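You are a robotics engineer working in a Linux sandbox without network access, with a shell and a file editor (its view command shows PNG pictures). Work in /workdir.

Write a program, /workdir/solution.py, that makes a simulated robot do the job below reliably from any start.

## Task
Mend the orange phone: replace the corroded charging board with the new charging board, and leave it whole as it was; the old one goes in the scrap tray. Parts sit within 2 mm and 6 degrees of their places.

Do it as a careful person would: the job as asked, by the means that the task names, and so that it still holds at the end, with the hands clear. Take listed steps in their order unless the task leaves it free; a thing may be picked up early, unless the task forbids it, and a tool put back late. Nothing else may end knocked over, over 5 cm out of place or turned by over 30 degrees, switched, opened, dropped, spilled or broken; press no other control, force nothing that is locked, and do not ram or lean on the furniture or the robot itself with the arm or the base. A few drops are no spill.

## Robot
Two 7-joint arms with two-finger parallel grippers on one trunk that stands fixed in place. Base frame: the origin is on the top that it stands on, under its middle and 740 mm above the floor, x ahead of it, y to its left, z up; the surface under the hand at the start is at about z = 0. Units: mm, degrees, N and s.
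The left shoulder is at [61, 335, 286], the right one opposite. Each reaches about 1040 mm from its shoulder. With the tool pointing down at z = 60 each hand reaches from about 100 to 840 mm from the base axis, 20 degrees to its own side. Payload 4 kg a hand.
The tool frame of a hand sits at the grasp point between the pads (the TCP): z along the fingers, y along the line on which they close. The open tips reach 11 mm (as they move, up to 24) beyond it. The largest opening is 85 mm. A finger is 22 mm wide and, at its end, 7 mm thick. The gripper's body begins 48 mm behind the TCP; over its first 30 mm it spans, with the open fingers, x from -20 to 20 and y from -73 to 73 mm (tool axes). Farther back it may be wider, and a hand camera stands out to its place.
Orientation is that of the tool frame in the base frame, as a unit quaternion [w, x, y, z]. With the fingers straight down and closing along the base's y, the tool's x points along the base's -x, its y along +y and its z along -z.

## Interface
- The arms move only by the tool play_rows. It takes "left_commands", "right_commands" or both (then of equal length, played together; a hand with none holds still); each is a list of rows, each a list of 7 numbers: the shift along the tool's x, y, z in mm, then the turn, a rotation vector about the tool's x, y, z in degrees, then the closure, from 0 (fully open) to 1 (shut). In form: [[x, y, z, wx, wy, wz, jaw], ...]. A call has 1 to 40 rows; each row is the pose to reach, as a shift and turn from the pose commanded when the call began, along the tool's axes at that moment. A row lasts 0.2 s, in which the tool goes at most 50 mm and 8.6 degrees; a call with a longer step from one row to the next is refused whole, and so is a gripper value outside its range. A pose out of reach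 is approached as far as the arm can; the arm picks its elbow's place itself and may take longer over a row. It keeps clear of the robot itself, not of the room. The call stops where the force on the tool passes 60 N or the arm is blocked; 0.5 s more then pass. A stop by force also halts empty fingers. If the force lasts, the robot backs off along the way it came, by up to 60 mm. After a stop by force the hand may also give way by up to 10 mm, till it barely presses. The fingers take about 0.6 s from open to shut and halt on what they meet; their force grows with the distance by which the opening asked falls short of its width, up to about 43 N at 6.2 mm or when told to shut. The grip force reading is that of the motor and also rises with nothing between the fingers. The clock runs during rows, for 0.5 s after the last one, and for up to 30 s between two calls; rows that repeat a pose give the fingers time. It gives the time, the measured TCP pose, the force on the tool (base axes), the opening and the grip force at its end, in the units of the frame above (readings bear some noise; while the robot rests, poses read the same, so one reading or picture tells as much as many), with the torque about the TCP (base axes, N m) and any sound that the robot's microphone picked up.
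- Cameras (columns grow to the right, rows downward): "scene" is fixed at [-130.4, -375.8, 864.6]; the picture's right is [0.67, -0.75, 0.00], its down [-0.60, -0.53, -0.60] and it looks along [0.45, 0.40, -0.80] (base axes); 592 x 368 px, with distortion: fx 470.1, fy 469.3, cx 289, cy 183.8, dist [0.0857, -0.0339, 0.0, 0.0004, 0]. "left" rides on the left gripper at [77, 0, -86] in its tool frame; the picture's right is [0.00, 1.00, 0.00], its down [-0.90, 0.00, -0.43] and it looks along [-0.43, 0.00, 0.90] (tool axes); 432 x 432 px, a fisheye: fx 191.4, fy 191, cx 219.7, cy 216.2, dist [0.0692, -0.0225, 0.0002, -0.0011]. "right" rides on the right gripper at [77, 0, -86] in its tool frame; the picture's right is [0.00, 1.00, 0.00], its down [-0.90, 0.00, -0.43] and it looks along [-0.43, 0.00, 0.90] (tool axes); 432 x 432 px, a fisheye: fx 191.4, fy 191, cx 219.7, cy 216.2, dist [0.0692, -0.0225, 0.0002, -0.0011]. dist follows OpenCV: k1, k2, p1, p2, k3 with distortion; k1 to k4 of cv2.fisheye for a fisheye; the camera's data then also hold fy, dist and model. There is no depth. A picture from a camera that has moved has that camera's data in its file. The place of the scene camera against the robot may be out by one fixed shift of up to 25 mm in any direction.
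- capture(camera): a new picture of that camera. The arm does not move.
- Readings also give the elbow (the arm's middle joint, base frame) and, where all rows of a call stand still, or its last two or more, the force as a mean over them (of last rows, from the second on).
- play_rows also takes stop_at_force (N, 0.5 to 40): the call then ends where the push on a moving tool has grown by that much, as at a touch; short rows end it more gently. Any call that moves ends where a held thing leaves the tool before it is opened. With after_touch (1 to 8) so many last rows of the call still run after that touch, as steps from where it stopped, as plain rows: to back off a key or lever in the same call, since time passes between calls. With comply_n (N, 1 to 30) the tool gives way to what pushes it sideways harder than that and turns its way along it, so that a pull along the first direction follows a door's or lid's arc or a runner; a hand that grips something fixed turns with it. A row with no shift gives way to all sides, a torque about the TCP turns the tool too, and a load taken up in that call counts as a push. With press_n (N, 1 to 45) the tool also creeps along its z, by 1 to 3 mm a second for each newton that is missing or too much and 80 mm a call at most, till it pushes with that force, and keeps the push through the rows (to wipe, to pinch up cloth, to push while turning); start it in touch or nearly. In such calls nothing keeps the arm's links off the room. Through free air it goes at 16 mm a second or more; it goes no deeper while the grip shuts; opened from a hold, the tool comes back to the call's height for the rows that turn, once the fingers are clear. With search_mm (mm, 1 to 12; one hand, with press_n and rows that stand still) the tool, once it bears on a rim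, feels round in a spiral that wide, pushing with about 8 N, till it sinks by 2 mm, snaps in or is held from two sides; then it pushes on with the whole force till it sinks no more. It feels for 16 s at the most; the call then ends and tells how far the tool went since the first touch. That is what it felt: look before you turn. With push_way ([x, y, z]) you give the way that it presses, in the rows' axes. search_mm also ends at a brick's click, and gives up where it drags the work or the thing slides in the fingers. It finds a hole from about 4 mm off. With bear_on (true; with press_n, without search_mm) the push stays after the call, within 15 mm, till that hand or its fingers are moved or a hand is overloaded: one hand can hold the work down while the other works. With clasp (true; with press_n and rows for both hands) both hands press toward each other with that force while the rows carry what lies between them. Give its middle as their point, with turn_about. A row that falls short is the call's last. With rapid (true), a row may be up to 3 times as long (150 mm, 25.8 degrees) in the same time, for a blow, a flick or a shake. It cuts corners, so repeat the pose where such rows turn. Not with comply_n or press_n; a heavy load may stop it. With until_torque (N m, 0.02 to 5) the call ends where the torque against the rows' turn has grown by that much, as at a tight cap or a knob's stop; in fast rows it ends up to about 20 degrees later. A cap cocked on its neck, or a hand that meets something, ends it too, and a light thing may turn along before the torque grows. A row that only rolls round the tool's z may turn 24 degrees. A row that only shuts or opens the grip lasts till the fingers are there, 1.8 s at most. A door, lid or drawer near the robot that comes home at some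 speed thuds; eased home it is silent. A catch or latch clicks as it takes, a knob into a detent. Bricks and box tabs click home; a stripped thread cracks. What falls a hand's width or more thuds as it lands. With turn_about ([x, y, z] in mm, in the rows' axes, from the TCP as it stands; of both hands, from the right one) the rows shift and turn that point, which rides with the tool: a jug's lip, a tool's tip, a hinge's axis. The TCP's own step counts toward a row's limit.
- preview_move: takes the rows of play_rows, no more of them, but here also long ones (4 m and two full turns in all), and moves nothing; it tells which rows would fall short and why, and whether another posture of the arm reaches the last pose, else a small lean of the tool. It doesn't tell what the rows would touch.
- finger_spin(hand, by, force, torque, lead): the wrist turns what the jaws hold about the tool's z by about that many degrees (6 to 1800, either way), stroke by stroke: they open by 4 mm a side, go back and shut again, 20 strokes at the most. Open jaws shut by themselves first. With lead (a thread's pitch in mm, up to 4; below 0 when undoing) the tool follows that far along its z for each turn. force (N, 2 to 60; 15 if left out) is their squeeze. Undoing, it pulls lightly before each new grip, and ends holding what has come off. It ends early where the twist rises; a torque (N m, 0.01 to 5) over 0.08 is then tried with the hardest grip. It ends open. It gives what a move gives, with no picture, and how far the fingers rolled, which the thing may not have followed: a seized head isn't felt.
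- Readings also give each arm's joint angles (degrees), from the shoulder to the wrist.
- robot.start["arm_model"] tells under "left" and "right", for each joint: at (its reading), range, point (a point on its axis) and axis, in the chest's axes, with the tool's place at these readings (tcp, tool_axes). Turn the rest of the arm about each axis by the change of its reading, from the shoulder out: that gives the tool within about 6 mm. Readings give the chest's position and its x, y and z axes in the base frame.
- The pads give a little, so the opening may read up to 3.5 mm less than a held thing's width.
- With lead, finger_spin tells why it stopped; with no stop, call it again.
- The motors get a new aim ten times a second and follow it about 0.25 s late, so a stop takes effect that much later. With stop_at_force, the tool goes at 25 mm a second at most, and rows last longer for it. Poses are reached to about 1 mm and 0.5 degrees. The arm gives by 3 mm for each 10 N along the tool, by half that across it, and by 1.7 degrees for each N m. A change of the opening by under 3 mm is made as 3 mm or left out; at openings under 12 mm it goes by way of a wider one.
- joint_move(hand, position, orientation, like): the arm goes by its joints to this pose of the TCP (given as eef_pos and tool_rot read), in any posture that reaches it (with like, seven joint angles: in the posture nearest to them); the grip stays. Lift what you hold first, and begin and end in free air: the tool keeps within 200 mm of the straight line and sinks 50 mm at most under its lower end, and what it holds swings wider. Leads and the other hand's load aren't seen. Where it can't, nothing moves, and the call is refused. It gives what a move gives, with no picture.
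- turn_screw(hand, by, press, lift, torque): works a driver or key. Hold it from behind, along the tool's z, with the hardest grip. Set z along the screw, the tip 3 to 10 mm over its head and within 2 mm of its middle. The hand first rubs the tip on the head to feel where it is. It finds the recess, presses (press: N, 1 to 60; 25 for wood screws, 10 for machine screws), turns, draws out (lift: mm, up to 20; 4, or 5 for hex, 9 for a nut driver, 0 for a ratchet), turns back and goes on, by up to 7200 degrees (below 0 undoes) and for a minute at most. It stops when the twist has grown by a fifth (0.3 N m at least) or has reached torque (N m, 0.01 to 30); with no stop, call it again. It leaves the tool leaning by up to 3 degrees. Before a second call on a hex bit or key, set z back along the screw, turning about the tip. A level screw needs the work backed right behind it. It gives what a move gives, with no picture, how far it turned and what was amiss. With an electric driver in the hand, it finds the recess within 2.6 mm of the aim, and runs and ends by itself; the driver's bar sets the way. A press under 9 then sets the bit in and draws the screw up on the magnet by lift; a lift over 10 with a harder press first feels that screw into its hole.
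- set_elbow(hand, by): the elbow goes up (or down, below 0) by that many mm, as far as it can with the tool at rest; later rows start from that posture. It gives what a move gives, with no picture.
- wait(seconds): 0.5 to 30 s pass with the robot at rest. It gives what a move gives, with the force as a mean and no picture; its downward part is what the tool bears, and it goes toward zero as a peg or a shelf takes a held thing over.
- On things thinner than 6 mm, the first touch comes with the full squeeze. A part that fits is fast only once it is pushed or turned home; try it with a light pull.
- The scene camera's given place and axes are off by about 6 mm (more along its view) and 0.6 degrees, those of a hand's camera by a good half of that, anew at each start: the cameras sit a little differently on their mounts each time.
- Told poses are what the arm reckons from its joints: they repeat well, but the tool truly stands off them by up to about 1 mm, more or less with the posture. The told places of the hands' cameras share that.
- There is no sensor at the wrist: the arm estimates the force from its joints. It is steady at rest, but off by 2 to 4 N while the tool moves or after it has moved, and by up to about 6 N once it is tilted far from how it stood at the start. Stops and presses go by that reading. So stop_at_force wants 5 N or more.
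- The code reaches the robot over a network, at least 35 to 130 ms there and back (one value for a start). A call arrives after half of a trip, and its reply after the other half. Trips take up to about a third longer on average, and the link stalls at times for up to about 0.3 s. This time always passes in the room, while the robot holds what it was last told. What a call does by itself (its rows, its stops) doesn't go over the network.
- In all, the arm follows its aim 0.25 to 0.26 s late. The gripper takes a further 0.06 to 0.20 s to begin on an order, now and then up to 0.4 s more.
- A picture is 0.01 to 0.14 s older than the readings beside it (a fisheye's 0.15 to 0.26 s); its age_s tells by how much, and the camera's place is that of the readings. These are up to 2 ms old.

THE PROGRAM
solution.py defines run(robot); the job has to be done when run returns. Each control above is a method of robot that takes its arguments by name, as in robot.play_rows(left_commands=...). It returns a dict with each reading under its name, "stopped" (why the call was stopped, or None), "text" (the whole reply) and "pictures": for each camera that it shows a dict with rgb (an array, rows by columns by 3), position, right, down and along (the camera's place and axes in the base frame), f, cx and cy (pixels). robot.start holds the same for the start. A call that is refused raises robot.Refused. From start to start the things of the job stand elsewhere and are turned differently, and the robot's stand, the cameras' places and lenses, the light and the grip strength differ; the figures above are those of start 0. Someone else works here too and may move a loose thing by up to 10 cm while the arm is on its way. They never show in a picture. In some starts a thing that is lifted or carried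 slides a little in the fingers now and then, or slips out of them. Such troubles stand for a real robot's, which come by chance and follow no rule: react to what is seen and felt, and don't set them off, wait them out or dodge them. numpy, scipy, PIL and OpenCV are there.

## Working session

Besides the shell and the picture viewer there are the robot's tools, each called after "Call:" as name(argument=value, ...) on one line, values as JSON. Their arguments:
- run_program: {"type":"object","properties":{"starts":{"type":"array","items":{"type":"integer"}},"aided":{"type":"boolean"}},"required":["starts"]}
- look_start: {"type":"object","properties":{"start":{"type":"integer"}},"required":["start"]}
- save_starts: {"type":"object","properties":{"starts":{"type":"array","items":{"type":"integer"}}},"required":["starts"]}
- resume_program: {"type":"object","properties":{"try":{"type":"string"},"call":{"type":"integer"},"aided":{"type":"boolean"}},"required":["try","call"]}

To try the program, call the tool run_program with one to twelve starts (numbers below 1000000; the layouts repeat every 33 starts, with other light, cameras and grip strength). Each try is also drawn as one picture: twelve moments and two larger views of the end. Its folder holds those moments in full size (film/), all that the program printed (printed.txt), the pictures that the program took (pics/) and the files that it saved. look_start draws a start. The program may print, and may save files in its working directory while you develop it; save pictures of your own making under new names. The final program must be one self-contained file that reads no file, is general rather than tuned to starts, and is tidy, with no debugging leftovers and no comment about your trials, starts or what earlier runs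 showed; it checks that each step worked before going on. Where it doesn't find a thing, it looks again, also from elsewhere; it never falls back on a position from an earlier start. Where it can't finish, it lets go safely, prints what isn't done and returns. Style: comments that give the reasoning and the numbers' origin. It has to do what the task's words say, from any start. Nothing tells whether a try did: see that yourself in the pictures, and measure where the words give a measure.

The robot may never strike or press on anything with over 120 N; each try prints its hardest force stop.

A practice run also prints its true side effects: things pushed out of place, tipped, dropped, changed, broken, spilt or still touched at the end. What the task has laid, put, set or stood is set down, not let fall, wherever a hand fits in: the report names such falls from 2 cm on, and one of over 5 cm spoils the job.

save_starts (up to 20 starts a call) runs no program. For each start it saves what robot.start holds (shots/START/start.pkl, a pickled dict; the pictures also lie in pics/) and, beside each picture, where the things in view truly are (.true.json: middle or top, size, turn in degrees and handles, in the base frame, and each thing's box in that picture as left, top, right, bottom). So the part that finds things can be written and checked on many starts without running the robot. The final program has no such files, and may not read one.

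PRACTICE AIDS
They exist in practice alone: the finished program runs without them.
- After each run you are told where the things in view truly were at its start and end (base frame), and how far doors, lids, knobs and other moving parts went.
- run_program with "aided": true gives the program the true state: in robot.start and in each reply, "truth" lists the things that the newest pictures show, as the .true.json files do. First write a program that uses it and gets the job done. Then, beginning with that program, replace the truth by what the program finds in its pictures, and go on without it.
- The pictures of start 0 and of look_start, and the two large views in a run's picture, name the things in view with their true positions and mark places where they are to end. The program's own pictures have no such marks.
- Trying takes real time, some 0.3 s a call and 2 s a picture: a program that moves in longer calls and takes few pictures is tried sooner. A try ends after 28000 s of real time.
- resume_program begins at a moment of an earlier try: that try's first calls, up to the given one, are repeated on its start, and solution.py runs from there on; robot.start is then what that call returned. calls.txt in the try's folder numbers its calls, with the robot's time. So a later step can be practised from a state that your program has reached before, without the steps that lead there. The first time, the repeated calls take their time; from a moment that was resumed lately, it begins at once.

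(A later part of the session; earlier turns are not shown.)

```bash
cd /workdir && cat p3_view.py p4_find.py
```

```text
# ------------------------------------------------------------------ pictures

def tip_depth(opening):
    """How far the fingertips reach beyond the TCP: they swing on links of 57 mm, from 11 mm
    when open to 24 mm when shut."""
    return np.sqrt(57.15 ** 2 - max(0, opening / 2 - 5) ** 2) - 33.05 + 0.3 * min(1, opening / 46)


def fingers(opening):
    """Points on the fingers in the hand's frame. A finger is 22 mm wide and 7 mm thick at its
    tip; from 6 mm up it thickens toward its links."""
    layers = [grid(-11, 11, opening / 2, opening / 2 + (9 + 0.45 * up if up else 7),
                   up - tip_depth(opening), 3.5).reshape(-1, 3) for up in (0, 6, 14, 22, 30)]
    return np.vstack([layer * [1, side, 1] for layer in layers for side in (1, -1)])


class View:
    """A picture of a hand's camera. The hand's frame is the tool frame with z turned up."""

    def __init__(self, picture, hand, opening, mount, balance):
        self.picture, self.hand, self.opening = picture, hand, opening
        self.rgb = (picture['rgb'] * balance).astype(np.float32)
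        self.axes = np.stack([picture[key] for key in ('right', 'down', 'along')], 1)
        self.camera = self.camera_for(mount)

    def camera_for(self, mount):
        """The camera's pose, given by how much it sits shifted and turned on its mount."""
        camera = np.eye(4)
        camera[:3, :3], camera[:3, 3] = self.axes, self.hand[:3, 3]
        return camera @ pose(0, 0, 0, *mount[3:]) @ pose(*(LEVER + mount[:3]))

    def pixels(self, points, camera=None):
        camera = self.camera if camera is None else camera
        x, y, z = np.moveaxis((np.asarray(points) - camera[:3, 3]) @ camera[:3, :3], -1, 0)
        radius = np.hypot(x, y) + 1e-9
        angle = np.arctan2(radius, z)
        picture = self.picture
        bent = angle * np.polyval([*picture['dist'][::-1], 1], angle ** 2) / radius
        return np.stack([picture['cx'] + picture['f'] * x * bent,
                         picture['cy'] + picture['fy'] * y * bent], -1)

    def colours(self, points):
        where = self.pixels(points).astype(np.float32)
        return cv2.remap(self.rgb, where[..., 0], where[..., 1], cv2.INTER_CUBIC)

    def sees(self, points):
        """False for points outside the fisheye's circle or behind the gripper."""
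        inside = norm(self.pixels(points) - (np.array(self.rgb.shape[:2]) - 1) / 2, axis=-1) < 208
        eye = apply(inv(self.hand), self.camera[:3, 3])
        ray = apply(inv(self.hand), points) - eye

        def crossing(x):
            share = np.minimum((x - eye[0]) / np.minimum(ray[..., 0], -1e-6), 1)
            return np.abs(eye[1] + share * ray[..., 1]), eye[2] + share * ray[..., 2]
        (front_y, front_z), (back_y, _) = crossing(12), crossing(-12)
        inner, tip = self.opening / 2, -tip_depth(self.opening)
        outer = inner + 9 + 0.45 * (front_z - tip)
        finger = (front_z > tip - 1) & (back_y > inner - 1) & (front_y < outer)
        return inside & ~((ray[..., 0] + eye[0] < 12) & (finger | (front_z > tip + 55)))

    def plan(self, frame, half, scale=1):
        """The plane z = 0 of a frame as seen square on, and the points behind its pixels."""
        steps = np.arange(-round(half * scale), round(half * scale) + 1) / scale
        x, y = np.meshgrid(steps, steps, indexing='ij')
        points = apply(frame, np.stack([x, y, 0 * x], -1))
        return self.colours(points), points


def dot_depths(colours, clear):
    """Log brightness, and how much darker each pixel is than all that lies `clear` pixels
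    round it: high on dark dots, but not on lines, edges or shadows."""
    grey = cv2.GaussianBlur(np.log(colours.mean(2).clip(0) + 10), (0, 0), 0.27 * clear)
    around = [np.roll(grey, (round(clear * np.cos(a)), round(clear * np.sin(a))), (0, 1))
              for a in np.arange(8) * np.pi / 4]
    return grey, np.min(around, 0) - grey


def find_dot(view, frame, reach, clear):
    """The pixel of a dark dot within `reach` mm of a frame's origin, or None."""
    scale, margin = 5, 25
    colours, points = view.plan(frame, reach + margin / scale, scale)
    grey, depth = dot_depths(colours, clear * scale)
    depth = depth[margin:-margin, margin:-margin]
    row, column = np.add(np.unravel_index(depth.argmax(), depth.shape), margin)
    near = np.s_[row - 6:row + 7, column - 6:column + 7]
    dark = (cv2.GaussianBlur(grey, (0, 0), 1.3 * scale) - grey)[near]
    weight = (dark - 0.5 * dark.max()).clip(0)
    if depth.max() < 0.04 or not weight.any():
        return None
    return view.pixels(np.average(points[near].reshape(-1, 3), 0, weight.ravel()))


def find_screws(view, holder, reach):
    """Pairs of a screw's place in the holder's frame and its pixel."""
    found = [(screw, find_dot(view, holder @ pose(*screw), reach, 2.6))
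             for screw in SCREWS[view.sees(apply(holder, SCREWS))]]
    return [pair for pair in found if pair[1] is not None]


def rough_mount(view):
    """The shift of the camera on its mount that puts all four pin holes on dark dots."""
    shifts = np.mgrid[-11:11:0.6, -11:11:0.6, -22:22:1.0].reshape(3, -1).T
    holes_seen = apply(view.hand, PIN_HOLES)[:, None] - shifts @ view.axes.T
    where = view.pixels(holes_seen, view.camera_for(np.zeros(6)))
    depth = map_coordinates(dot_depths(view.rgb, 6)[1], [where[..., 1], where[..., 0]], order=1)
    return np.r_[shifts[(depth.sum(0) + 4 * depth.min(0)).argmax()], 0, 0, 0]


def calibrate(views, holder):
    """The camera's offset on its mount and the holder's pose, from views with open fingers.
    The pin holes give the camera's place against the fingers, free of the arm's own errors;
    the screws give its turn. Returns None if too few of them agree."""
    mount = rough_mount(views[0])
    for reach in (8, 2.5):
        for view in views:
            view.camera = view.camera_for(mount)
        screws = [(view, *pair) for view in views for pair in find_screws(view, holder, reach)]
        pins = [(view, point, find_dot(view, view.hand @ pose(*point, pitch=90), 2.5, 1.8))
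                for view in views for point in PIN_HOLES]
        pins = [pin for pin in pins if pin[2] is not None]
        if not screws or not pins:
            return None

        def misfits(numbers):
            cameras = {view: view.camera_for(mount + numbers[:6]) for view in views}
            moved = holder @ pose(*numbers[6:])
            return np.concatenate(
                [view.pixels(apply(moved, at), cameras[view]) - seen for view, at, seen in screws]
                + [view.pixels(apply(view.hand, at), cameras[view]) - seen
                   for view, at, seen in pins])
        numbers = solve(misfits, [2, 2, 2, 0.4, 0.4, 0.4, 10, 10, 0.3, 5])
        good = np.abs(misfits(numbers)).reshape(-1, 2).max(1) < 1
        mount, holder = mount + numbers[:6], holder @ pose(*numbers[6:])
    for view in views:
        view.camera = view.camera_for(mount)
    enough = min(good[:len(screws)].sum(), good[len(screws):].sum()) > 2 * len(views)
    return (mount, holder) if enough else None


def white_balance(views, holder):
    """Channel gains that make the holder's bare steel a neutral grey."""
    steel = apply(holder, [[(x, y, 10) for x in range(-60, 81, 10)] for y in (-52, 52)])
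    grey = np.median(np.concatenate([view.colours(steel)[view.sees(steel)] for view in views]), 0)
    return grey.mean() / grey


def silhouette(view, edges, at):
    """The samples' places in the part's frame: where a wall faces the camera, its foot."""
    eye = apply(inv(at), view.camera[:3, 3])
    facing = ((eye - edges[:, :3]) * edges[:, 3:6]).sum(1) > 0
    return edges[:, :3] - np.outer(facing * edges[:, 9], [0, 0, 1])


def match_edges(view, edges, at, reach):
    """Looks across each edge sample for the step in colour that belongs there. Returns the
    visible samples, the pixels of their steps, their normals in the picture and the steps'
    steepness (grey levels per mm)."""
    points = silhouette(view, edges, at)
    visible = view.sees(apply(at, points))
    points, normals, colours = points[visible], edges[visible, 3:6], edges[visible, 6:9]
    if not len(points):
        return points, points[:, :2], points[:, :2], np.zeros(0)
    across = np.arange(-reach - 1.2, reach + 1.3, 0.2)
    tangents = np.cross(normals, [0, 0, 1])
    lines = points[:, None] + across[:, None] * normals[:, None]
    profile = np.mean([view.colours(apply(at, lines + side * tangents[:, None]))
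                       for side in (-0.7, 0, 0.7)], 0)
    change = -gaussian_filter1d(profile, 2, axis=1, order=1) / 0.2
    steep = np.where(colours.any(1)[:, None], (change * colours[:, None]).sum(2),
                     norm(change, axis=2))
    # Of two steps, the nearer is preferred unless the other is clearly the steeper.
    best = (steep * (1 - 0.4 * (across / reach) ** 2))[:, 6:-6].argmax(1) + 6
    near = np.clip(best[:, None] + np.arange(-4, 5), 0, len(across) - 1)
    weight = np.take_along_axis(steep, near, 1)
    peak = weight.max(1)
    weight = (weight - 0.7 * peak[:, None]).clip(1e-6)
    offset = (across[near] * weight).sum(1) / weight.sum(1)
    found = view.pixels(apply(at, points + offset[:, None] * normals))
    run = view.pixels(apply(at, points + tangents)) - view.pixels(apply(at, points - tangents))
    return points, found, run[:, ::-1] * [1, -1] / norm(run, axis=1)[:, None], peak


def fit(views, edges, guess, spread, reach=3):
    """Moves a pose from `guess` till the edges lie on those in the views; spread is its
    uncertainty (x, y, z, yaw, pitch, roll). Returns the pose and the share of edges that fit."""
    at = guess
    for span in (reach, min(reach, 2), 1.2):
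        matches = [(view, *match_edges(view, edges, at, span)) for view in views]
        # The grain of the pictures makes steps of up to about 6 grey levels per mm.
        clear = np.concatenate([match[4] for match in matches]) > 7
        if clear.sum() < 6:
            return guess, 0

        def misfits(numbers):
            moved = guess @ pose(*numbers)
            return np.concatenate([((view.pixels(apply(moved, points)) - found) * normals).sum(1)
                                   for view, points, found, normals, _ in matches])[clear]
        numbers = solve(misfits, spread)
        at = guess @ pose(*numbers)
    return at, (np.abs(misfits(numbers)) < 0.7).sum() / max(len(clear), len(edges) * 0.6)


# ------------------------------------------------------------------ finding things

def shares(colours):
    """Red, green and blue as shares of their sum: the same in light and shade."""
    return np.moveaxis(colours / (colours.sum(-1, keepdims=True) + 10), -1, 0)


def is_orange(colours):
    red, green, blue = shares(colours)
    return (red > 0.46) & (green - blue > 0.07)


def is_red(colours):
    red, green, blue = shares(colours)
    return (red > 0.47) & (green - blue < 0.06)


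def is_pink(colours):
    red, green, blue = shares(colours)
    return (red - green > 0.06) & (blue - green > -0.02) & (red < 0.52) & (colours.sum(-1) > 130)


def is_mat(colours):
    red, _, blue = shares(colours)
    return blue - red > 0.1


def patches(view, test, around, z, half=260):
    """The patches of one colour on the plane at height z, largest first, as the pose (x along
    the longer side), length and width of the rectangle that each of them fills."""
    colours, points = view.plan(pose(*around[:2], z), half)
    mask = (test(cv2.GaussianBlur(colours, (0, 0), 1)) & view.sees(points)).astype(np.uint8)
    found = []
    for contour in cv2.findContours(mask, cv2.RETR_EXTERNAL, cv2.CHAIN_APPROX_SIMPLE)[0]:
        (column, row), (along_y, along_x), angle = cv2.minAreaRect(contour)
        if cv2.contourArea(contour) > max(60, 0.75 * along_x * along_y):
            yaw = (90 - angle + 90 * (along_y > along_x)) % 180 - 90
            found.append((pose(*points[0, 0] + [row, column, 0], yaw),
                          max(along_x, along_y) + 1, min(along_x, along_y) + 1))
    return sorted(found, key=lambda patch: -patch[1] * patch[2])


def patch_of_size(view, test, around, z, length, width, slack):
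    """The patch nearest in size. Side walls seen aslant make a patch larger, by up to slack."""
    fitting = [(abs(long - length) + abs(short - width), at)
               for at, long, short in patches(view, test, around, z)
               if -4 < long - length < slack and -4 < short - width < slack]
    return min(fitting, key=lambda pair: pair[0])[1] if fitting else None


def is_bare(view, spot):
    """Whether the cover would have nothing but mat under it there, with 4 mm to spare."""
    points = apply(spot, grid(-68, 68, -33, 33, 0, 2))
    return (is_mat(view.colours(points)) & view.sees(points)).mean() > 0.995


def looks_like(view, part, at):
    """Tells boards from other rectangles: they are blue from above and green from below."""
    red, green, blue = shares(view.colours(apply(at, grid(-4, 3, -16, 16, 0, 4))))
    if part is OVERTURNED:
        return np.percentile(green - np.maximum(red, blue), 15) > 0.03
    return part not in BOARDS or np.percentile(blue - red, 15) > 0.015


def search(view, part, plane, half, count, apart):
    """The likeliest poses of a flat part in a plane, within `half` mm of its origin: every place
    and heading is scored by how many of the part's edges find a step in colour there. Gives
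    `count` poses, best first and `apart` mm from each other."""
    margin = int(max(norm(part.outline[:, :2], axis=1))) + 2
    colours, points = view.plan(plane, half + margin)
    colours = cv2.GaussianBlur(colours, (0, 0), 0.8)
    slope = np.stack(np.gradient(colours, axis=(0, 1))) * view.sees(points)[..., None]
    responses = {}

    def response(colour, sector):
        if (colour, sector) not in responses:
            c, s = np.cos(sector * np.pi / 12), np.sin(sector * np.pi / 12)
            across, along = -c * slope[0] - s * slope[1], s * slope[0] - c * slope[1]
            step = (across @ np.float32(colour) - np.abs(along @ np.float32(colour)) if any(colour)
                    else norm(across, axis=2) - norm(along, axis=2))
            step = np.float32(step / 10).clip(0, 1)
            responses[colour, sector] = cv2.dilate(step, np.ones((3, 3)))
        return responses[colour, sector]

    size = 2 * half + 1
    best, heading = np.zeros((size, size), np.float32), np.zeros((size, size))
    for yaw in np.arange(0, 360, min(10, 200 / margin)):
        score = np.zeros_like(best)
        for edges, weight in ((part.outline, 2), (part.marks, 1)):
            places = np.round(apply(pose(yaw=yaw), edges[:, :3])).astype(int) + margin
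            sectors = np.round((np.degrees(np.arctan2(edges[:, 4], edges[:, 3])) + yaw) / 15) % 24
            for (row, column, _), sector, edge in zip(places, sectors, edges):
                score += response(tuple(edge[6:9]), sector)[
                    row:row + size, column:column + size] * weight / len(edges)
        heading[score > best] = yaw
        best = np.maximum(best, score)
    found = []
    for _ in range(count):
        row, column = np.unravel_index(best.argmax(), best.shape)
        found.append(plane @ pose(row - half, column - half, 0, heading[row, column]))
        cv2.circle(best, (int(column), int(row)), apart, 0, -1)
    return found
```

```bash
cd /workdir && cat p5_arm.py
```

```text
# ------------------------------------------------------------------ one arm

class Trouble(Exception):
    """A step didn't work; the message tells what was seen or felt."""


class Stuck(Trouble):
    """A part resists a light pull. A pull of some 12 N would take the phone out of its holder."""


class OutOfReach(Trouble):
    """The arm would meet the robot's own body or mast."""


class Lost(Trouble):
    """A thing isn't seen from any of the lookouts."""


FLIP = np.diag([1, -1, -1, 1])      # between the tool's frame and the hand's
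MIDDLE = pose(200, 0, 150)          # over the phone, where both arms move freely
PLAY = 7                            # the fingers open this much wider than a part
CLEAR = 70                          # from this height on, even shut fingers pass over the phone


class Arm:
    """An arm that is moved by poses of its hand in the base frame."""

    def __init__(self, robot, side):
        self.robot, self.side = robot, side
        self.sign = 1 if side == 'left' else -1
        self.jaw, self.heard, self.at_work = 0, '', False
        self.mount, self.balance = np.zeros(6), np.ones(3)
        self.holder = None      # the phone's holder as this arm's camera and joints have it
        self.grasp = None       # the held part's pose in the hand's frame
        self.held_width = 0
        self.read(robot.start)

    def read(self, reply):
        w, x, y, z = reply[f'{self.side}_tool_rot']
        tool = pose(*reply[f'{self.side}_eef_pos'])
        tool[:3, :3] = Rotation.from_quat([x, y, z, w]).as_matrix()
        self.hand = tool @ FLIP
        self.force = reply[f'{self.side}_force']
        self.opening = reply[f'{self.side}_grip_width']
        self.heard += str(reply.get('heard') or '')

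    def order(self, control, **arguments):
        try:
            reply = control(**arguments)
        except self.robot.Refused as refusal:
            raise Trouble(refusal) from None
        self.read(reply)
        return reply

    def send(self, goals, **options):
        steps = [gap(pose(), FLIP @ inv(self.hand) @ goal @ FLIP) for goal in goals]
        rows = [np.r_[shift, turn, self.jaw].tolist() for shift, turn in steps]
        return self.order(self.robot.play_rows, **{f'{self.side}_commands': rows}, **options)

    def play(self, goals, **options):
        """Plays a row for each pose. Returns whether it ended early in a harmless way: at a
        touch that was asked for, or because fingers that hold nothing brushed something."""
        reply = self.send(goals, **options)
        stop = reply['stopped']
        if stop and 'as much as was asked' not in stop and (
                self.grasp is not None or 'left the tool' not in stop):
            raise Trouble(stop)
        if not stop and 'out of reach' in reply['text'] and norm(gap(self.hand, goals[-1])[0]) > 3:
            # At the bound of its reach the arm can't even rise, so it is drawn back from there.
            inward = gap(self.hand, MIDDLE)[0]
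            self.send(line(self.hand, pose(*25 * inward / norm(inward)) @ self.hand, 7))
            raise OutOfReach("it is out of the arm's reach")
        return bool(stop)

    def move(self, *goals, step=40):
        """Goes through these poses in straight lines and comes to rest."""
        rows = [row for start, end in zip((self.hand, *goals), goals)
                for row in line(start, end, step)]
        rows.append(goals[-1])
        for first in range(0, len(rows), 40):
            self.play(rows[first:first + 40])

    def settle(self, goal):
        """Comes within 0.35 mm sideways and 0.3 degrees of a pose. The arm ignores
        corrections under about 1 mm or 0.5 degrees, so each is made by way of a small detour."""
        for gain in [0.7, 0.5] + 13 * [0.4]:
            shift, turn = gap(self.hand, goal)
            askew = abs(turn[2]) > 0.3 or norm(turn[:2]) > 0.55
            if norm(shift[:2]) < 0.35 and abs(shift[2]) < 1 and not askew:
                return
            if norm(shift) > 12:    # a longer way might not be free
                break
            if norm(shift) > 3 or norm(turn) > 2:
                self.move(goal, step=10)
            else:
                aim = moved(self.hand, gain * shift, gain * turn * askew)
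                self.play([aim @ pose(z=2.2, yaw=1.2 * askew), aim, aim])
        if norm(gap(self.hand, goal)[0]) > 1.5:
            raise Trouble('the hand does not get there')

    def feel(self, goal, force=7):
        """Goes toward a pose at 5 mm a second, and returns whether something holds it back.
        The force reading errs by up to 6 N in free air, so a stop is set at 7 N and counts only
        if a second push gets no farther."""
        stops = 0
        for _ in range(5):
            stops += self.play(line(self.hand, goal, 1)[:40], stop_at_force=force)
            held_back = norm(gap(self.hand, goal)[0]) > 2.5
            if stops == 2 or not held_back:
                break
        return held_back

    def approach(self, goal, above, beyond):
        """Feels its way along the fingers from `above` a pose to `beyond` it. Returns how far
        beyond it got."""
        self.reach(goal @ pose(z=above + 6))
        self.settle(goal @ pose(z=above))
        self.feel(self.hand @ pose(z=-(inv(goal) @ self.hand)[2, 3] - beyond))
        return -(inv(goal) @ self.hand)[2, 3]

    def open(self, width):
        self.jaw = float(np.clip(1 - width / 85, 0, 1))
        self.play([self.hand] * 2)

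    def pinch(self, width):
        """Closes to 3 mm under a thing's width, about half the full squeeze, in steps just over
        the smallest that the fingers make: at one go they would hit a thin part with all of it."""
        for opening in np.arange(width - 3, self.opening - 2.9, 3.3)[::-1]:
            self.open(opening)

    def rise(self):
        self.move(level(self.hand, max(CLEAR, self.hand[2, 3])), step=15)

    def reach(self, goal):
        """Goes to a pose over the top of all that lies on the mat."""
        self.move(*[level(at, max(CLEAR, at[2, 3])) for at in (self.hand, goal)], goal)

    def look(self, goal=None):
        """A picture from where the hand is, or from as near to that pose as it gets."""
        if goal is not None:
            with suppress(OutOfReach):
                self.reach(goal)
        picture = self.robot.capture(camera=self.side)['pictures'][self.side]
        return View(picture, self.hand, self.opening, self.mount, self.balance)

    def swing(self, goal, posture):
        x, y, z, w = Rotation.from_matrix((goal @ FLIP)[:3, :3]).as_quat()
        reply = self.order(self.robot.joint_move, hand=self.side, position=goal[:3, 3].tolist(),
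                           orientation=[w, x, y, z], like=posture)
        if reply['stopped']:
            raise Trouble(reply['stopped'])

    def enter(self):
        """Swings in high over the work, with the camera on the far side of the hand: from
        there it looks back between the fingers, and nothing juts toward the robot's mast."""
        self.swing(pose(220, 60 * self.sign, 250), [60, 10, 0, 110, 0, 60, -60])
        self.at_work = True

    def park(self):
        """Goes to its own side, out of the other arm's way and above the leaflet (265 mm)."""
        if self.at_work:
            self.reach(pose(220, 60 * self.sign, 250))
        else:
            self.move(level(self.hand, 340), pose(400, 330 * self.sign, 340, yaw_of(self.hand)))
        self.swing(pose(380, 330 * self.sign, 330, -90 * self.sign), [0, 0, 0, 100, 0, 80, 90])
        self.at_work = False
```

```bash
cd /workdir && cat p6_job.py
```

```text
# ------------------------------------------------------------------ the job

# Places of the hand from which its camera, 240 mm up, overlooks the mat piece by piece.
LOOKOUTS = [pose(x, y, 150) for x, y in
            ((130, 0), (130, -150), (130, 160), (70, -170), (70, 170), (200, -190), (200, 190))]
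# A fit finds its way from some 20 degrees off, so these tilts cover a part that leans by up to 50.
LEANS = [pose()] + [pose(yaw=yaw) @ pose(pitch=33) for yaw in range(0, 360, 45)]
COVER_Y = 165       # the cover is laid this far to the left, 20 mm within the right arm's reach
ATTEMPTS = 20       # for each step; enough to go through all of a part's holds twice


def swivel(at):
    """How far a pose heads from where the hand likes to: its camera must not jut toward the
    mast at the base's origin, so it heads ahead, and at the sides somewhat outward."""
    return (yaw_of(at) - np.degrees(np.arctan2(at[1, 3], at[0, 3])) / 4 + 180) % 360 - 180


def facing(at):
    """That pose or, if the arm can't turn the hand so far, its reverse."""
    return at if abs(swivel(at)) < 95 else at @ pose(yaw=180)


def rest_height(part):
    """The height of a part's top face when it is laid aside."""
    return part.thickness + (0 if part is COVER else REST_TOP)


def rested(part, at):
    """Whether a part that is to go into the phone lies level on a rest (the cover: on the mat)."""
    return (part not in (OLD_BOARD, OVERTURNED) and abs(at[2, 3] - rest_height(part)) < 0.5
            and tilt_of(at) < 0.5)


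def seated(arm, part, at):
    """The pins and the body's lip leave a part 1.1 to 1.8 mm of play."""
    shift, turn = gap(arm.holder @ part.seat, at)
    return np.abs(shift).max() < 1.8 and norm(turn) < 4


def corner_first(pitch):
    """From a place to the middle of the fingertips that meet it with their lower corners."""
    return pose(pitch=pitch) @ pose(x=-11 * np.sign(pitch))


def grips_for(part, at):
    """The holds on a fallen part, each with the hand's pose that has the fingertips at its top
    face. On edges the fingers need only close along the part, and otherwise stand upright.
    The coil plate is so thin that flat or slanting tips ride over an edge that lies on the
    ground: they meet it corner first, and slant up to 15 degrees less than it does."""
    styles = product((15, 0), (15, -15)) if part is COIL else [(0, 0)]
    for (less, pitch), hold in product(styles, part.holds):
        spot = at @ hold.spot
        if hold.bite:
            spot = spot @ pose(pitch=-pitch_of(spot))
        elif tilt_of(spot) < 8:     # no more than the error of a board's tilt
            spot = level(spot)
        spot = facing(spot)
        roll = np.clip(np.degrees(np.arcsin(spot[2, 1])), -less, less)
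        width, sag = hold.width * np.cos(np.radians(roll)), hold.width / 2 * np.sin(np.radians(roll))
        yield (Hold(hold.spot, width, hold.bite), spot @ pose(roll=-roll) @ pose(z=-abs(sag))
               @ corner_first(pitch) @ pose(z=tip_depth(width)))


class Job:
    def __init__(self, robot):
        self.left, self.right = Arm(robot, 'left'), Arm(robot, 'right')
        self.holder = None
        self.places = {}        # where each part was last seen or let go
        self.rests = {}         # where each part can lie with its edges free for the fingers
        self.tray, self.tray_drawn = None, False
        self.fitted = []        # the parts that are back in the phone, from the bottom up

    # -------------------------------------------------------------- getting to work

    def call(self, part):
        """Brings the arm for a part over the work, which has room for one only. An arm can't
        fold enough for its own side of the mat, so each works across: the left one between the
        phone, the tray and the new board, the right one between the phone and the rests."""
        arm = self.left if part in BOARDS else self.right
        if not arm.at_work:
            for other in (self.left, self.right):
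                if other.at_work or self.holder is None:
                    other.park()
            arm.enter()
        if arm.holder is None:
            self.survey(arm)
        return arm

    def survey(self, arm):
        """Measures the arm's camera and the holder against each other, from three places."""
        arm.open(85)
        if self.holder is None:
            arm.mount = rough_mount(arm.look())
            self.holder = self.spot(arm, 'the phone', pose(220), lambda view: patch_of_size(
                view, is_orange, view.hand[:2, 3], 40, 128, 58, slack=14))
        for side in (0, 20, -20):
            guess = level(self.holder, 0)
            views = [arm.look(guess @ pose(x, side, z))
                     for x, z in ((-50, 170), (-50, 80), (0, 75))]
            result = calibrate(views, guess)
            if result:
                arm.mount, arm.holder = result
                arm.balance, self.holder = white_balance(views, arm.holder), arm.holder
                for part in (COVER, COIL, SPEAKER) if arm is self.right else (OLD_BOARD,):
                    self.places[part] = arm.holder @ part.seat
                return
        raise Trouble("the screws of the phone's holder can't be made out")

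    # -------------------------------------------------------------- what lies where

    def ground(self, points, part, margin=0):
        """The height of what is known to stand under each point, leaving out that part."""
        things = [(self.holder, HOLDER), (self.tray, TRAY), (self.rests.get(COIL), PARTS_BOARD),
                  (self.rests.get(NEW_BOARD), PAD)]
        things += [(at, [(np.mean(other.length), 0, np.ptp(other.length) / 2, other.width / 2,
                          at[2, 3])]) for other, at in self.places.items() if other is not part]
        return np.max([top * within(level(frame) @ pose(x, y), half_x + margin, half_y + margin,
                                    points)
                       for frame, blocks in things if frame is not None
                       for x, y, half_x, half_y, top in blocks], 0)

    def room(self, points, part, margin=0):
        """How far these points could sink before one of them touches."""
        return (points[:, 2] - self.ground(points, part, margin)).min()

    @staticmethod
    def spot(arm, name, near, finder):
        """What finder makes of a picture from where the hand is, or else from the lookouts,
        beginning with those nearest to a place."""
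        found = finder(arm.look())
        for lookout in sorted(LOOKOUTS, key=lambda at: distance(at, near)):
            if found is None:
                found = finder(arm.look(lookout))
        if found is None:
            raise Lost(f"{name} can't be found")
        return found

    def locate(self, arm, part):
        """The part's pose as a picture from right over it shows it now."""
        last = self.places.pop(part, None)
        at = None if last is None else self.confirm(arm, part, last)
        if at is None:
            arm.open(85)
            at = self.spot(arm, f'the {part.name}', arm.hand,
                           lambda view: self.hunt(arm, part, view))
        self.places[part] = at
        return at

    @staticmethod
    def confirm(arm, part, guess):
        """The pose of a part that lies within 3 mm of the guess and as high, else None."""
        view = arm.look(level(facing(guess), max(CLEAR, guess[2, 3] + 40)))
        # In the phone the rims of the body and the battery would pass for a part's outline.
        in_phone = part is not COVER and within(arm.holder, 64, 29, guess[:3, 3])
        at, score = fit([view], part.marks if in_phone else part.edges, guess,
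                        [2, 2, 0.01, 3, 0.01, 0.01])
        return at if score > 0.55 and norm(gap(guess, at)[0]) < 3 else None

    def hunt(self, arm, part, view):
        """Searches a picture for a part and takes a close look at what resembles it most."""
        rough = [fit([view], part.edges, at, [3, 3, 8, 8, 5, 5]) for z in (8, 34)
                 for at in search(view, part, pose(*view.hand[:2, 3], z), 150, count=10, apart=20)
                 if looks_like(view, part, at)]
        # The boards are much alike, so neither is looked for where the other is known to lie.
        tried = [at for other, at in self.places.items() if {part, other} <= set(BOARDS)]
        for at, score in sorted(rough, key=lambda pair: -pair[1])[:6]:
            if score > 0.5 and all(distance(at, other) > 30 for other in tried):
                tried.append(at)
                at = self.examine(arm, part, at)
                if at is not None:
                    return at
        return None

    def examine(self, arm, part, guess):
        """A part's pose at any height and tilt, from two close pictures. Where the mast leaves
        room, the first has the camera right over the part, so that no rim hides it."""
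        x, y = guess[:2, 3]
        aside = pose(-np.clip(x - 80, 0, 65), -np.copysign(45, y))
        views = [arm.look(at @ pose(x, y, 80)) for at in (aside, pose())]
        fits = [fit(views, part.edges, at, [3, 3, 8, 8, 10, 10], reach=4)
                for z in (3, 15, 27, 39) for lean in LEANS
                for at in search(views[1], part, pose(x, y, z) @ lean, 30, count=2, apart=5)]
        at, score = max(fits, key=lambda pair: pair[1])
        # Chance edges can fit two thirds of a small part; the fingers hide a third of a large one.
        if (score < (0.55 if part in (COVER, COIL) else 0.75)
                or not any(looks_like(view, part, at) for view in views)):
            return None
        # The loudspeaker box looks the same both ways round; a fall turns it but little.
        if part is SPEAKER and abs(yaw_of(inv(arm.holder) @ at)) > 90:
            at = at @ pose(yaw=180)
        # The arm's errors leave such heights uncertain by 3 mm and a board's tilt by up to 20
        # degrees. Where the part may lie level on something, that thing's height is the better.
        middle = self.ground(apply(at, part.underside.mean(0)), part)
        for z in (part.seat[2, 3], middle + part.thickness, rest_height(part)):
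            if abs(at[2, 3] - z) < 5 and tilt_of(at) < (20 if part in BOARDS else 5):
                flat = fit(views[1:], part.edges, level(at, z), [3, 3, 0.01, 3, 0.01, 0.01], 4)[0]
                room = self.room(apply(flat, part.underside), part, margin=-2)
                if seated(arm, part, flat) or (z == middle + part.thickness and room > -0.1):
                    return flat
                if rested(part, flat) and room > 5:     # on a rest that is new or has been moved
                    self.rests[part] = flat @ pose(np.mean(part.length))
                    return flat
        room = self.room(apply(at, part.underside), part, margin=-1)
        return raised(at, -room) if abs(room) < 4 else at

    def find_rest(self, arm, part):
        """Finds where to lay a part: the old board in the tray, the cover on bare mat beside the
        parts board, the others on the foam rest of their size, turned as it is or across it."""
        arm.reach(LOOKOUTS[1 if part in BOARDS else 2])
        if part in (OLD_BOARD, OVERTURNED):
            self.find_tray(arm)
            return
        if part is COVER:
            wishes = [pose(x, y, 0, 90) for y in (COVER_Y, COVER_Y - 20) for x in (54, 48, 42)]

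            def finder(view):
                return next((wish for wish in wishes if is_bare(view, wish)), None)
        else:
            def finder(view):
                # With the side wall that shows, a rest's patch is truest 2 mm under its top.
                return patch_of_size(view, is_pink, view.hand[:2, 3], REST_TOP - 2,
                                     *((60, 28) if part is COIL else (26, 13.5)), slack=9)
        known = self.rests.get(part)
        spot = (self.spot(arm, f'a place for the {part.name}', arm.hand, finder) if known is None
                else finder(arm.look()))
        # A part that has fallen beside its rest may hide it. Then a like rest, 59 mm away, must
        # not be taken for it.
        if known is None or (spot is not None and (
                distance(spot, known) < 45 or distance(self.places[part], known) > 45)):
            yaw = yaw_of(spot) if part is COVER else (yaw_of(spot) + 45) % 90 - 45
            self.rests[part] = pose(*spot[:2, 3], rest_height(part), yaw)

    def find_tray(self, arm):
        self.tray = self.spot(arm, 'the scrap tray', arm.hand, lambda view: patch_of_size(
            view, is_red, view.hand[:2, 3], TRAY_RIM, 120, 90, slack=30))

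    # -------------------------------------------------------------- taking hold

    def pick(self, arm, part, at):
        """Takes a part from its seat or rest by its side edges and lifts it clear."""
        in_phone = seated(arm, part, at)
        grip = at @ pose(z=tip_depth(part.width))
        arm.open(part.width + PLAY)
        if arm.approach(grip, 4, part.depth_in_phone if in_phone else part.depth) < 1.5:
            raise Trouble('the fingers are stopped before they reach it')
        self.close_on(arm, part, at, Hold(pose(), part.width), grip)
        if not in_phone:
            self.gauge(arm, part, [1.5, 0.2, 0.1, 0.4, 0.2, 0.2])
        if part is COVER and in_phone:      # its clips are meant to resist
            arm.move(raised(arm.hand, 12), step=3)
        else:
            self.lift(arm)
        # The board can cling to the loudspeaker box. It then hides the holder's red jaw.
        if part is SPEAKER and in_phone:
            strip = apply(arm.hand @ arm.grasp, grid(-13, -11, -13, 13, -4, 1))
            if is_red(arm.look().colours(strip)).mean() < 0.3:
                raise Trouble('the board under it comes along')

    def finger_room(self, part, hold, grip, *wider):
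        """How much deeper than they must the fingers could go, opened wider than the hold by
        each of these amounts."""
        tips = np.vstack([fingers(hold.width + more) for more in wider])
        return self.room(apply(grip @ pose(z=-hold.bite), tips), part, margin=1.5)

    def grips_with_room(self, part, at):
        """The grips on a fallen part, the best first, each with the room for its fingers from
        open to closed. That is counted up to 0: enough is enough. A steep slant may be more than
        the wrist can do."""
        grips = [(min(0, round(self.finger_room(part, hold, grip, PLAY, -2))), hold, grip)
                 for hold, grip in grips_for(part, at)]
        return sorted(grips, key=lambda entry: (tilt_of(entry[2]) > 30, -entry[0]))

    def retrieve(self, arm, part, at, failures):
        """Takes up a fallen part, after each failure by another grip, or else pushes it to a
        better place."""
        ranked = self.grips_with_room(part, at)
        # Its height is uncertain, so a grip is worth a try even if it seems to lack 2 mm.
        grips = [entry for entry in ranked if entry[0] >= -2]
        if (not grips or failures % 4 == 3) and self.shove(arm, part, at, failures // 4):
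            raise Trouble('it had to be pushed to where there is more room')
        _, hold, grip = (grips or ranked)[failures % len(grips or ranked)]
        # The fingers go down till they touch, unless they would then close on a rest as well.
        # Closing makes them 2 mm longer; a rest, or the edge of a board, is at least 5 mm high.
        outer, inner = (self.finger_room(part, hold, grip, more) for more in (PLAY, -2))
        depth = part.depth + 5 if outer < inner + 4.5 else min(part.depth + 3, hold.bite + inner)
        arm.open(hold.width + PLAY)
        reached = arm.approach(grip, 40, depth)
        if reached < -5:
            raise Trouble('the fingers are stopped before they reach it')
        if reached < depth - 2.5:
            arm.move(arm.hand @ pose(z=-1), step=1.1)     # so that they bear on what it lies on
        self.close_on(arm, part, at, hold, grip)
        self.lift(arm)

    def shove(self, arm, part, at, choice):
        """Pushes a fallen part along one of its axes, at best the shortest way to where a hold
        has room; choice tells which of the free ways to take. If the tray hems it in, that is
        drawn aside once, by the fingertips on its floor. Returns whether anything was moved."""
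        body, plans = apply(at, part.underside), []
        for yaw in (0, 180, 90, 270):
            way = pose(*body.mean(0), yaw_of(at) + yaw)
            along = apply(inv(way), body)
            rear = along[along[:, 0] < along[:, 0].min() + 2].mean(0)
            start = facing(way @ pose(*rear + [-6, 0, part.thickness - 1]) @ corner_first(15)
                           @ pose(z=tip_depth(6)))
            tips = apply(start, fingers(6))
            if part is NEW_BOARD and within(self.rests[part], 37, 50, start[:3, 3]):
                continue        # the fingers would drag the light pad along
            for length in range(0, 100, 10):
                shift = way[:3, 0] * length
                x, y = at[:2, 3] + shift[:2]    # neither to the mast nor to the leaflet
                if (self.room(tips + shift, part) < -1.5 or np.hypot(x, y) < 100 or x > 265
                        or self.room(body + shift, part) < min(0, self.room(body, part)) - 2):
                    break
                if length >= 20:
                    room = self.grips_with_room(part, pose(*shift) @ at)[0][0]
                    plans.append((max(-room, 1), length + 6, start, way[:3, 0]))
        if plans:
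            plans.sort(key=lambda plan: plan[:2])
            _, length, start, direction = plans[choice % len(plans)]
        elif (part in BOARDS and not self.tray_drawn and within(self.tray, 90, 75, at[:3, 3])
              and not within(self.tray, 56, 41, at[:3, 3])):
            self.tray_drawn = True
            start = pose(*self.tray[:2, 3], TRAY_FLOOR + tip_depth(6))
            length, direction = 25, np.array([0, -1, 0])
        else:
            return False
        arm.open(6)
        arm.approach(start, 40, part.thickness + 4)
        arm.feel(pose(*direction * length) @ arm.hand, force=15)    # the tips rub, too
        arm.move(pose(*direction * -4) @ arm.hand)
        return True

    @staticmethod
    def close_on(arm, part, at, hold, grip):
        """Closes the fingers, which centre the part between them and square it."""
        arm.heard = ''
        if part is COVER:       # its clips may take more of a pull than a light pinch holds
            arm.open(0)
        else:
            arm.pinch(hold.width)
        if abs(arm.opening - hold.width) > 1.2:
            raise Trouble(f'the fingers closed to {arm.opening} mm')
        spot = inv(grip) @ at @ hold.spot
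        spot[:3, 3] = (inv(arm.hand) @ at @ hold.spot)[:3, 3] * [1, 0, 1]
        arm.grasp, arm.held_width = spot @ inv(hold.spot), hold.width

    @staticmethod
    def lift(arm):
        """Lifts the held part by more than the pins are long."""
        if arm.feel(raised(arm.hand, 9)):
            raise Stuck("it doesn't come free")

    @staticmethod
    def gauge(arm, part, spread):
        """Measures how the part sits between the fingers."""
        view = arm.look()
        at, score = fit([view], part.marks, arm.hand @ arm.grasp, spread, reach=4)
        if score < 0.4:
            raise Trouble("it isn't seen between the fingers")
        arm.grasp = inv(arm.hand) @ at

    # -------------------------------------------------------------- carrying and letting go

    def carry(self, arm, part, goal):
        """Takes the held part to over a pose, slowly and no higher than the things on the way
        ask for: should it slip, it falls a short way and stays near. A part held askew is
        levelled and turned as far as the hand can follow."""
        attitude = pose(pitch=np.clip(pitch_of(inv(arm.grasp)), -20, 20))
        grasp = attitude @ arm.grasp
        end = level(goal @ inv(level(grasp)))
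        excess = swivel(end) - np.clip(swivel(end), -90, 90)
        end = level(goal @ pose(yaw=-excess) @ inv(level(grasp)))
        if part is COVER:       # farther out than its place, the upper arm meets the trunk
            end[1, 3] = min(end[1, 3], COVER_Y + 3)
        # The part gets 3 mm more room than the fingers, in case it slides down in them.
        load = np.vstack([apply(raised(grasp, -3), part.underside),
                          apply(attitude, fingers(arm.opening))])
        first, last = (np.r_[at[:2, 3], 0, yaw_of(at)] for at in (arm.hand, end))
        stations, path = [first, last], []
        # Lengthwise, the coil plate would just fit into the gap between the holder and the
        # parts board, where no finger gets at it. So it goes over that gap crosswise.
        if part is COIL and abs(last - first)[1] > 60:
            stations[1:1] = [np.r_[at[:3], np.copysign(75, first[3] + 30)] for at in stations]
        for one, other in zip(stations, stations[1:]):
            count = int(max(norm((other - one)[:2]) / 10, abs(other - one)[3] / 7)) + 2
            path += [pose(*numbers) for numbers in np.linspace(one, other, count)]
        # Parts on rests reach 17 mm, and not all of those are known.
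        heights = [(self.ground(apply(at, load), part, margin=10).clip(17) - load[:, 2]).max()
                   for at in path]
        path = [raised(at, max(heights[max(0, k - 1):k + 2]) + 4) @ attitude
                for k, at in enumerate(path)]
        arm.move(raised(arm.hand, max(0, path[0][2, 3] - arm.hand[2, 3])), *path, step=12)

    @staticmethod
    def lower(arm, z):
        """Goes down till the held part, whose top would then be at that height, or a fingertip
        touches."""
        if not arm.feel(raised(arm.hand, z - (arm.hand @ arm.grasp)[2, 3] - 6)):
            raise Trouble('nothing is felt where it was to lie')

    def release(self, arm, part, place):
        self.places[part], arm.grasp = place, None
        arm.open(arm.opening + PLAY)
        arm.rise()

    def lay_down(self, arm, part):
        """Sets the held part on its rest, or the old board in the tray."""
        if part in (OLD_BOARD, OVERTURNED):
            for _ in range(3):
                goal = pose(*self.tray[:2, 3], TRAY_FLOOR + part.thickness, yaw_of(arm.grasp))
                self.carry(arm, part, goal)
                # The tray is loose. If it is still there, all within its rim shows red.
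                view = arm.look()
                border = apply(self.tray, box(-50, 50, -35, 35, ANY)[None, :, :3])
                if is_red(view.colours(border))[view.sees(border)].mean() > 0.8:
                    break
                self.find_tray(arm)
        else:
            goal = self.rests[part]
        self.carry(arm, part, goal)
        self.lower(arm, goal[2, 3])
        self.release(arm, part, level(arm.hand @ arm.grasp, goal[2, 3]))

    def insert(self, arm, part):
        """Lowers the held part onto its pins. Where it stops on top of them, it is lifted,
        measured anew and tried a little to each side."""
        seat = arm.holder @ part.seat
        self.carry(arm, part, seat)
        for x, y in ((0, 0), (0, 0), (1.2, 0), (-1.2, 0), (0, 1.2), (0, -1.2)):
            # A part that slides in the fingers goes down; one picture can't tell that from a shift.
            self.gauge(arm, part, [0.3, 0.15, 4, 0.3, 0.5, 0.2])
            hover = level(seat @ pose(x, y) @ inv(arm.grasp), arm.hand[2, 3])
            arm.settle(hover)
            self.lower(arm, seat[2, 3])
            if (arm.hand @ arm.grasp)[2, 3] < seat[2, 3] + 3.8:
                self.release(arm, part, seat)
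                return
            arm.move(hover, step=4)
        self.lay_down(arm, part)

    def let_go(self, arm, part):
        """Frees the hand after trouble; a part that it still holds is set down where it is."""
        if arm.grasp is not None and arm.opening > arm.held_width - 1.5:
            with suppress(Trouble):
                arm.feel(raised(arm.hand, -60))
        place = self.places.pop(part, None) if arm.grasp is None else arm.hand @ arm.grasp
        # A part's place in the phone is known well; elsewhere it is better measured afresh.
        if place is not None and seated(arm, part, place):
            self.places[part] = level(place, part.seat[2, 3])
        else:
            self.places.pop(part, None)
        arm.grasp = None
        with suppress(Trouble):
            arm.open(arm.opening + PLAY)
            arm.rise()

    def bring(self, part, arrived, deliver):
        """Looks at a part, and takes it on until a look shows it where it belongs. A part that
        has fallen is first laid down properly: a grip on it isn't good enough for the pins."""
        failures = stuck = 0
        for _ in range(ATTEMPTS):
            arm = self.call(part)
            at = self.locate(arm, part)
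            if arrived(arm, part, at):
                return
            usual = Hold(pose(), part.width, part.depth - 3), at @ pose(z=tip_depth(part.width))
            ready = seated(arm, part, at) or (rested(part, at) and abs(swivel(at)) < 95
                                              and self.finger_room(part, *usual, PLAY) > 0)
            try:
                if ready and failures % 3 < 2:
                    self.pick(arm, part, at)
                    failures = 0
                    deliver(arm, part)
                    continue
                self.find_rest(arm, part)
                self.retrieve(arm, part, at, failures)
                failures = 0
                self.lay_down(arm, part)
            except Trouble as trouble:
                print(f'{part.name}: {trouble}')
                failures += arm.grasp is None
                stuck += isinstance(trouble, Stuck)
                self.let_go(arm, part)
                if stuck == 3:
                    break
                continue
            if self.fitted:     # the fall may have upset the last part that was put in
                self.put_in(self.fitted.pop())
        raise Trouble(f"the {part.name} doesn't get to its place")

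    # -------------------------------------------------------------- the steps

    def laid_aside(self, _, part, at):
        return rested(part, at) and distance(at, self.rests[part]) < 8

    def scrapped(self, arm, _, at):
        if at[2, 3] > TRAY_RIM / 2:
            return False
        self.find_tray(arm)
        return within(self.tray, 56, 41, at[:3, 3])

    def take_out(self, part):
        self.find_rest(self.call(part), part)
        self.bring(part, self.laid_aside, self.lay_down)

    def scrap(self, _):
        arm = self.call(OLD_BOARD)
        self.find_rest(arm, OLD_BOARD)
        self.locate(arm, NEW_BOARD)     # before the old one is taken out, which is like it
        for part in (OLD_BOARD, OVERTURNED, OLD_BOARD):      # a fall may turn it over
            with suppress(Lost):
                self.bring(part, self.scrapped, self.lay_down)
                self.places[OLD_BOARD] = self.places.pop(part)
                return
        raise Lost("the corroded board can't be found")

    def put_in(self, part):
        self.bring(part, seated, self.insert)
        self.fitted.append(part)

    def close(self, part):
        """Puts the cover on and presses it home. If it doesn't snap in, it is set on anew."""
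        for attempt in range(3):
            if attempt:
                self.take_out(part)
            self.bring(part, seated, self.insert)
            if self.press(self.call(part), part):
                return
        raise Trouble("the cover's clips don't snap in")

    def press(self, arm, part):
        """Presses on the cover's middle with shut fingers, some 5 N more with each 2 mm that
        the arm gives, till the clips snap. Push fits take 45 N at most."""
        arm.open(0)
        arm.reach(arm.holder @ part.seat @ pose(z=tip_depth(0) + 6))
        if not arm.feel(raised(arm.hand, -12)):
            raise Trouble("the cover isn't felt")
        for _ in range(14):
            if 'snap' not in arm.heard and arm.force[2] < 50:
                arm.move(raised(arm.hand, -2), step=1.1)
        arm.move(raised(arm.hand, 45), step=10)
        arm.open(85)
        return 'snap' in arm.heard and seated(arm, part, self.locate(arm, part))


def run(robot):
    job = Job(robot)
    steps = [('take off', job.take_out, COVER),
             ('take out', job.take_out, COIL),
             ('take out', job.take_out, SPEAKER),
             ('scrap', job.scrap, OLD_BOARD),
             ('put in', job.put_in, NEW_BOARD),
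             ('put back', job.put_in, SPEAKER),
             ('put back', job.put_in, COIL),
             ('put back and press home', job.close, COVER)]
    try:
        while steps:
            _, step, part = steps[0]
            step(part)
            steps.pop(0)
        print('The phone is mended.')
    except Trouble as trouble:
        print(f'Stopped: {trouble}. Not done: '
              + ', '.join(f'{words} the {part.name}' for words, _, part in steps))
    for arm in (job.left, job.right):
        if arm.at_work:
            with suppress(Trouble):
                if arm.grasp is not None:
                    job.let_go(arm, part)
                arm.park()
```

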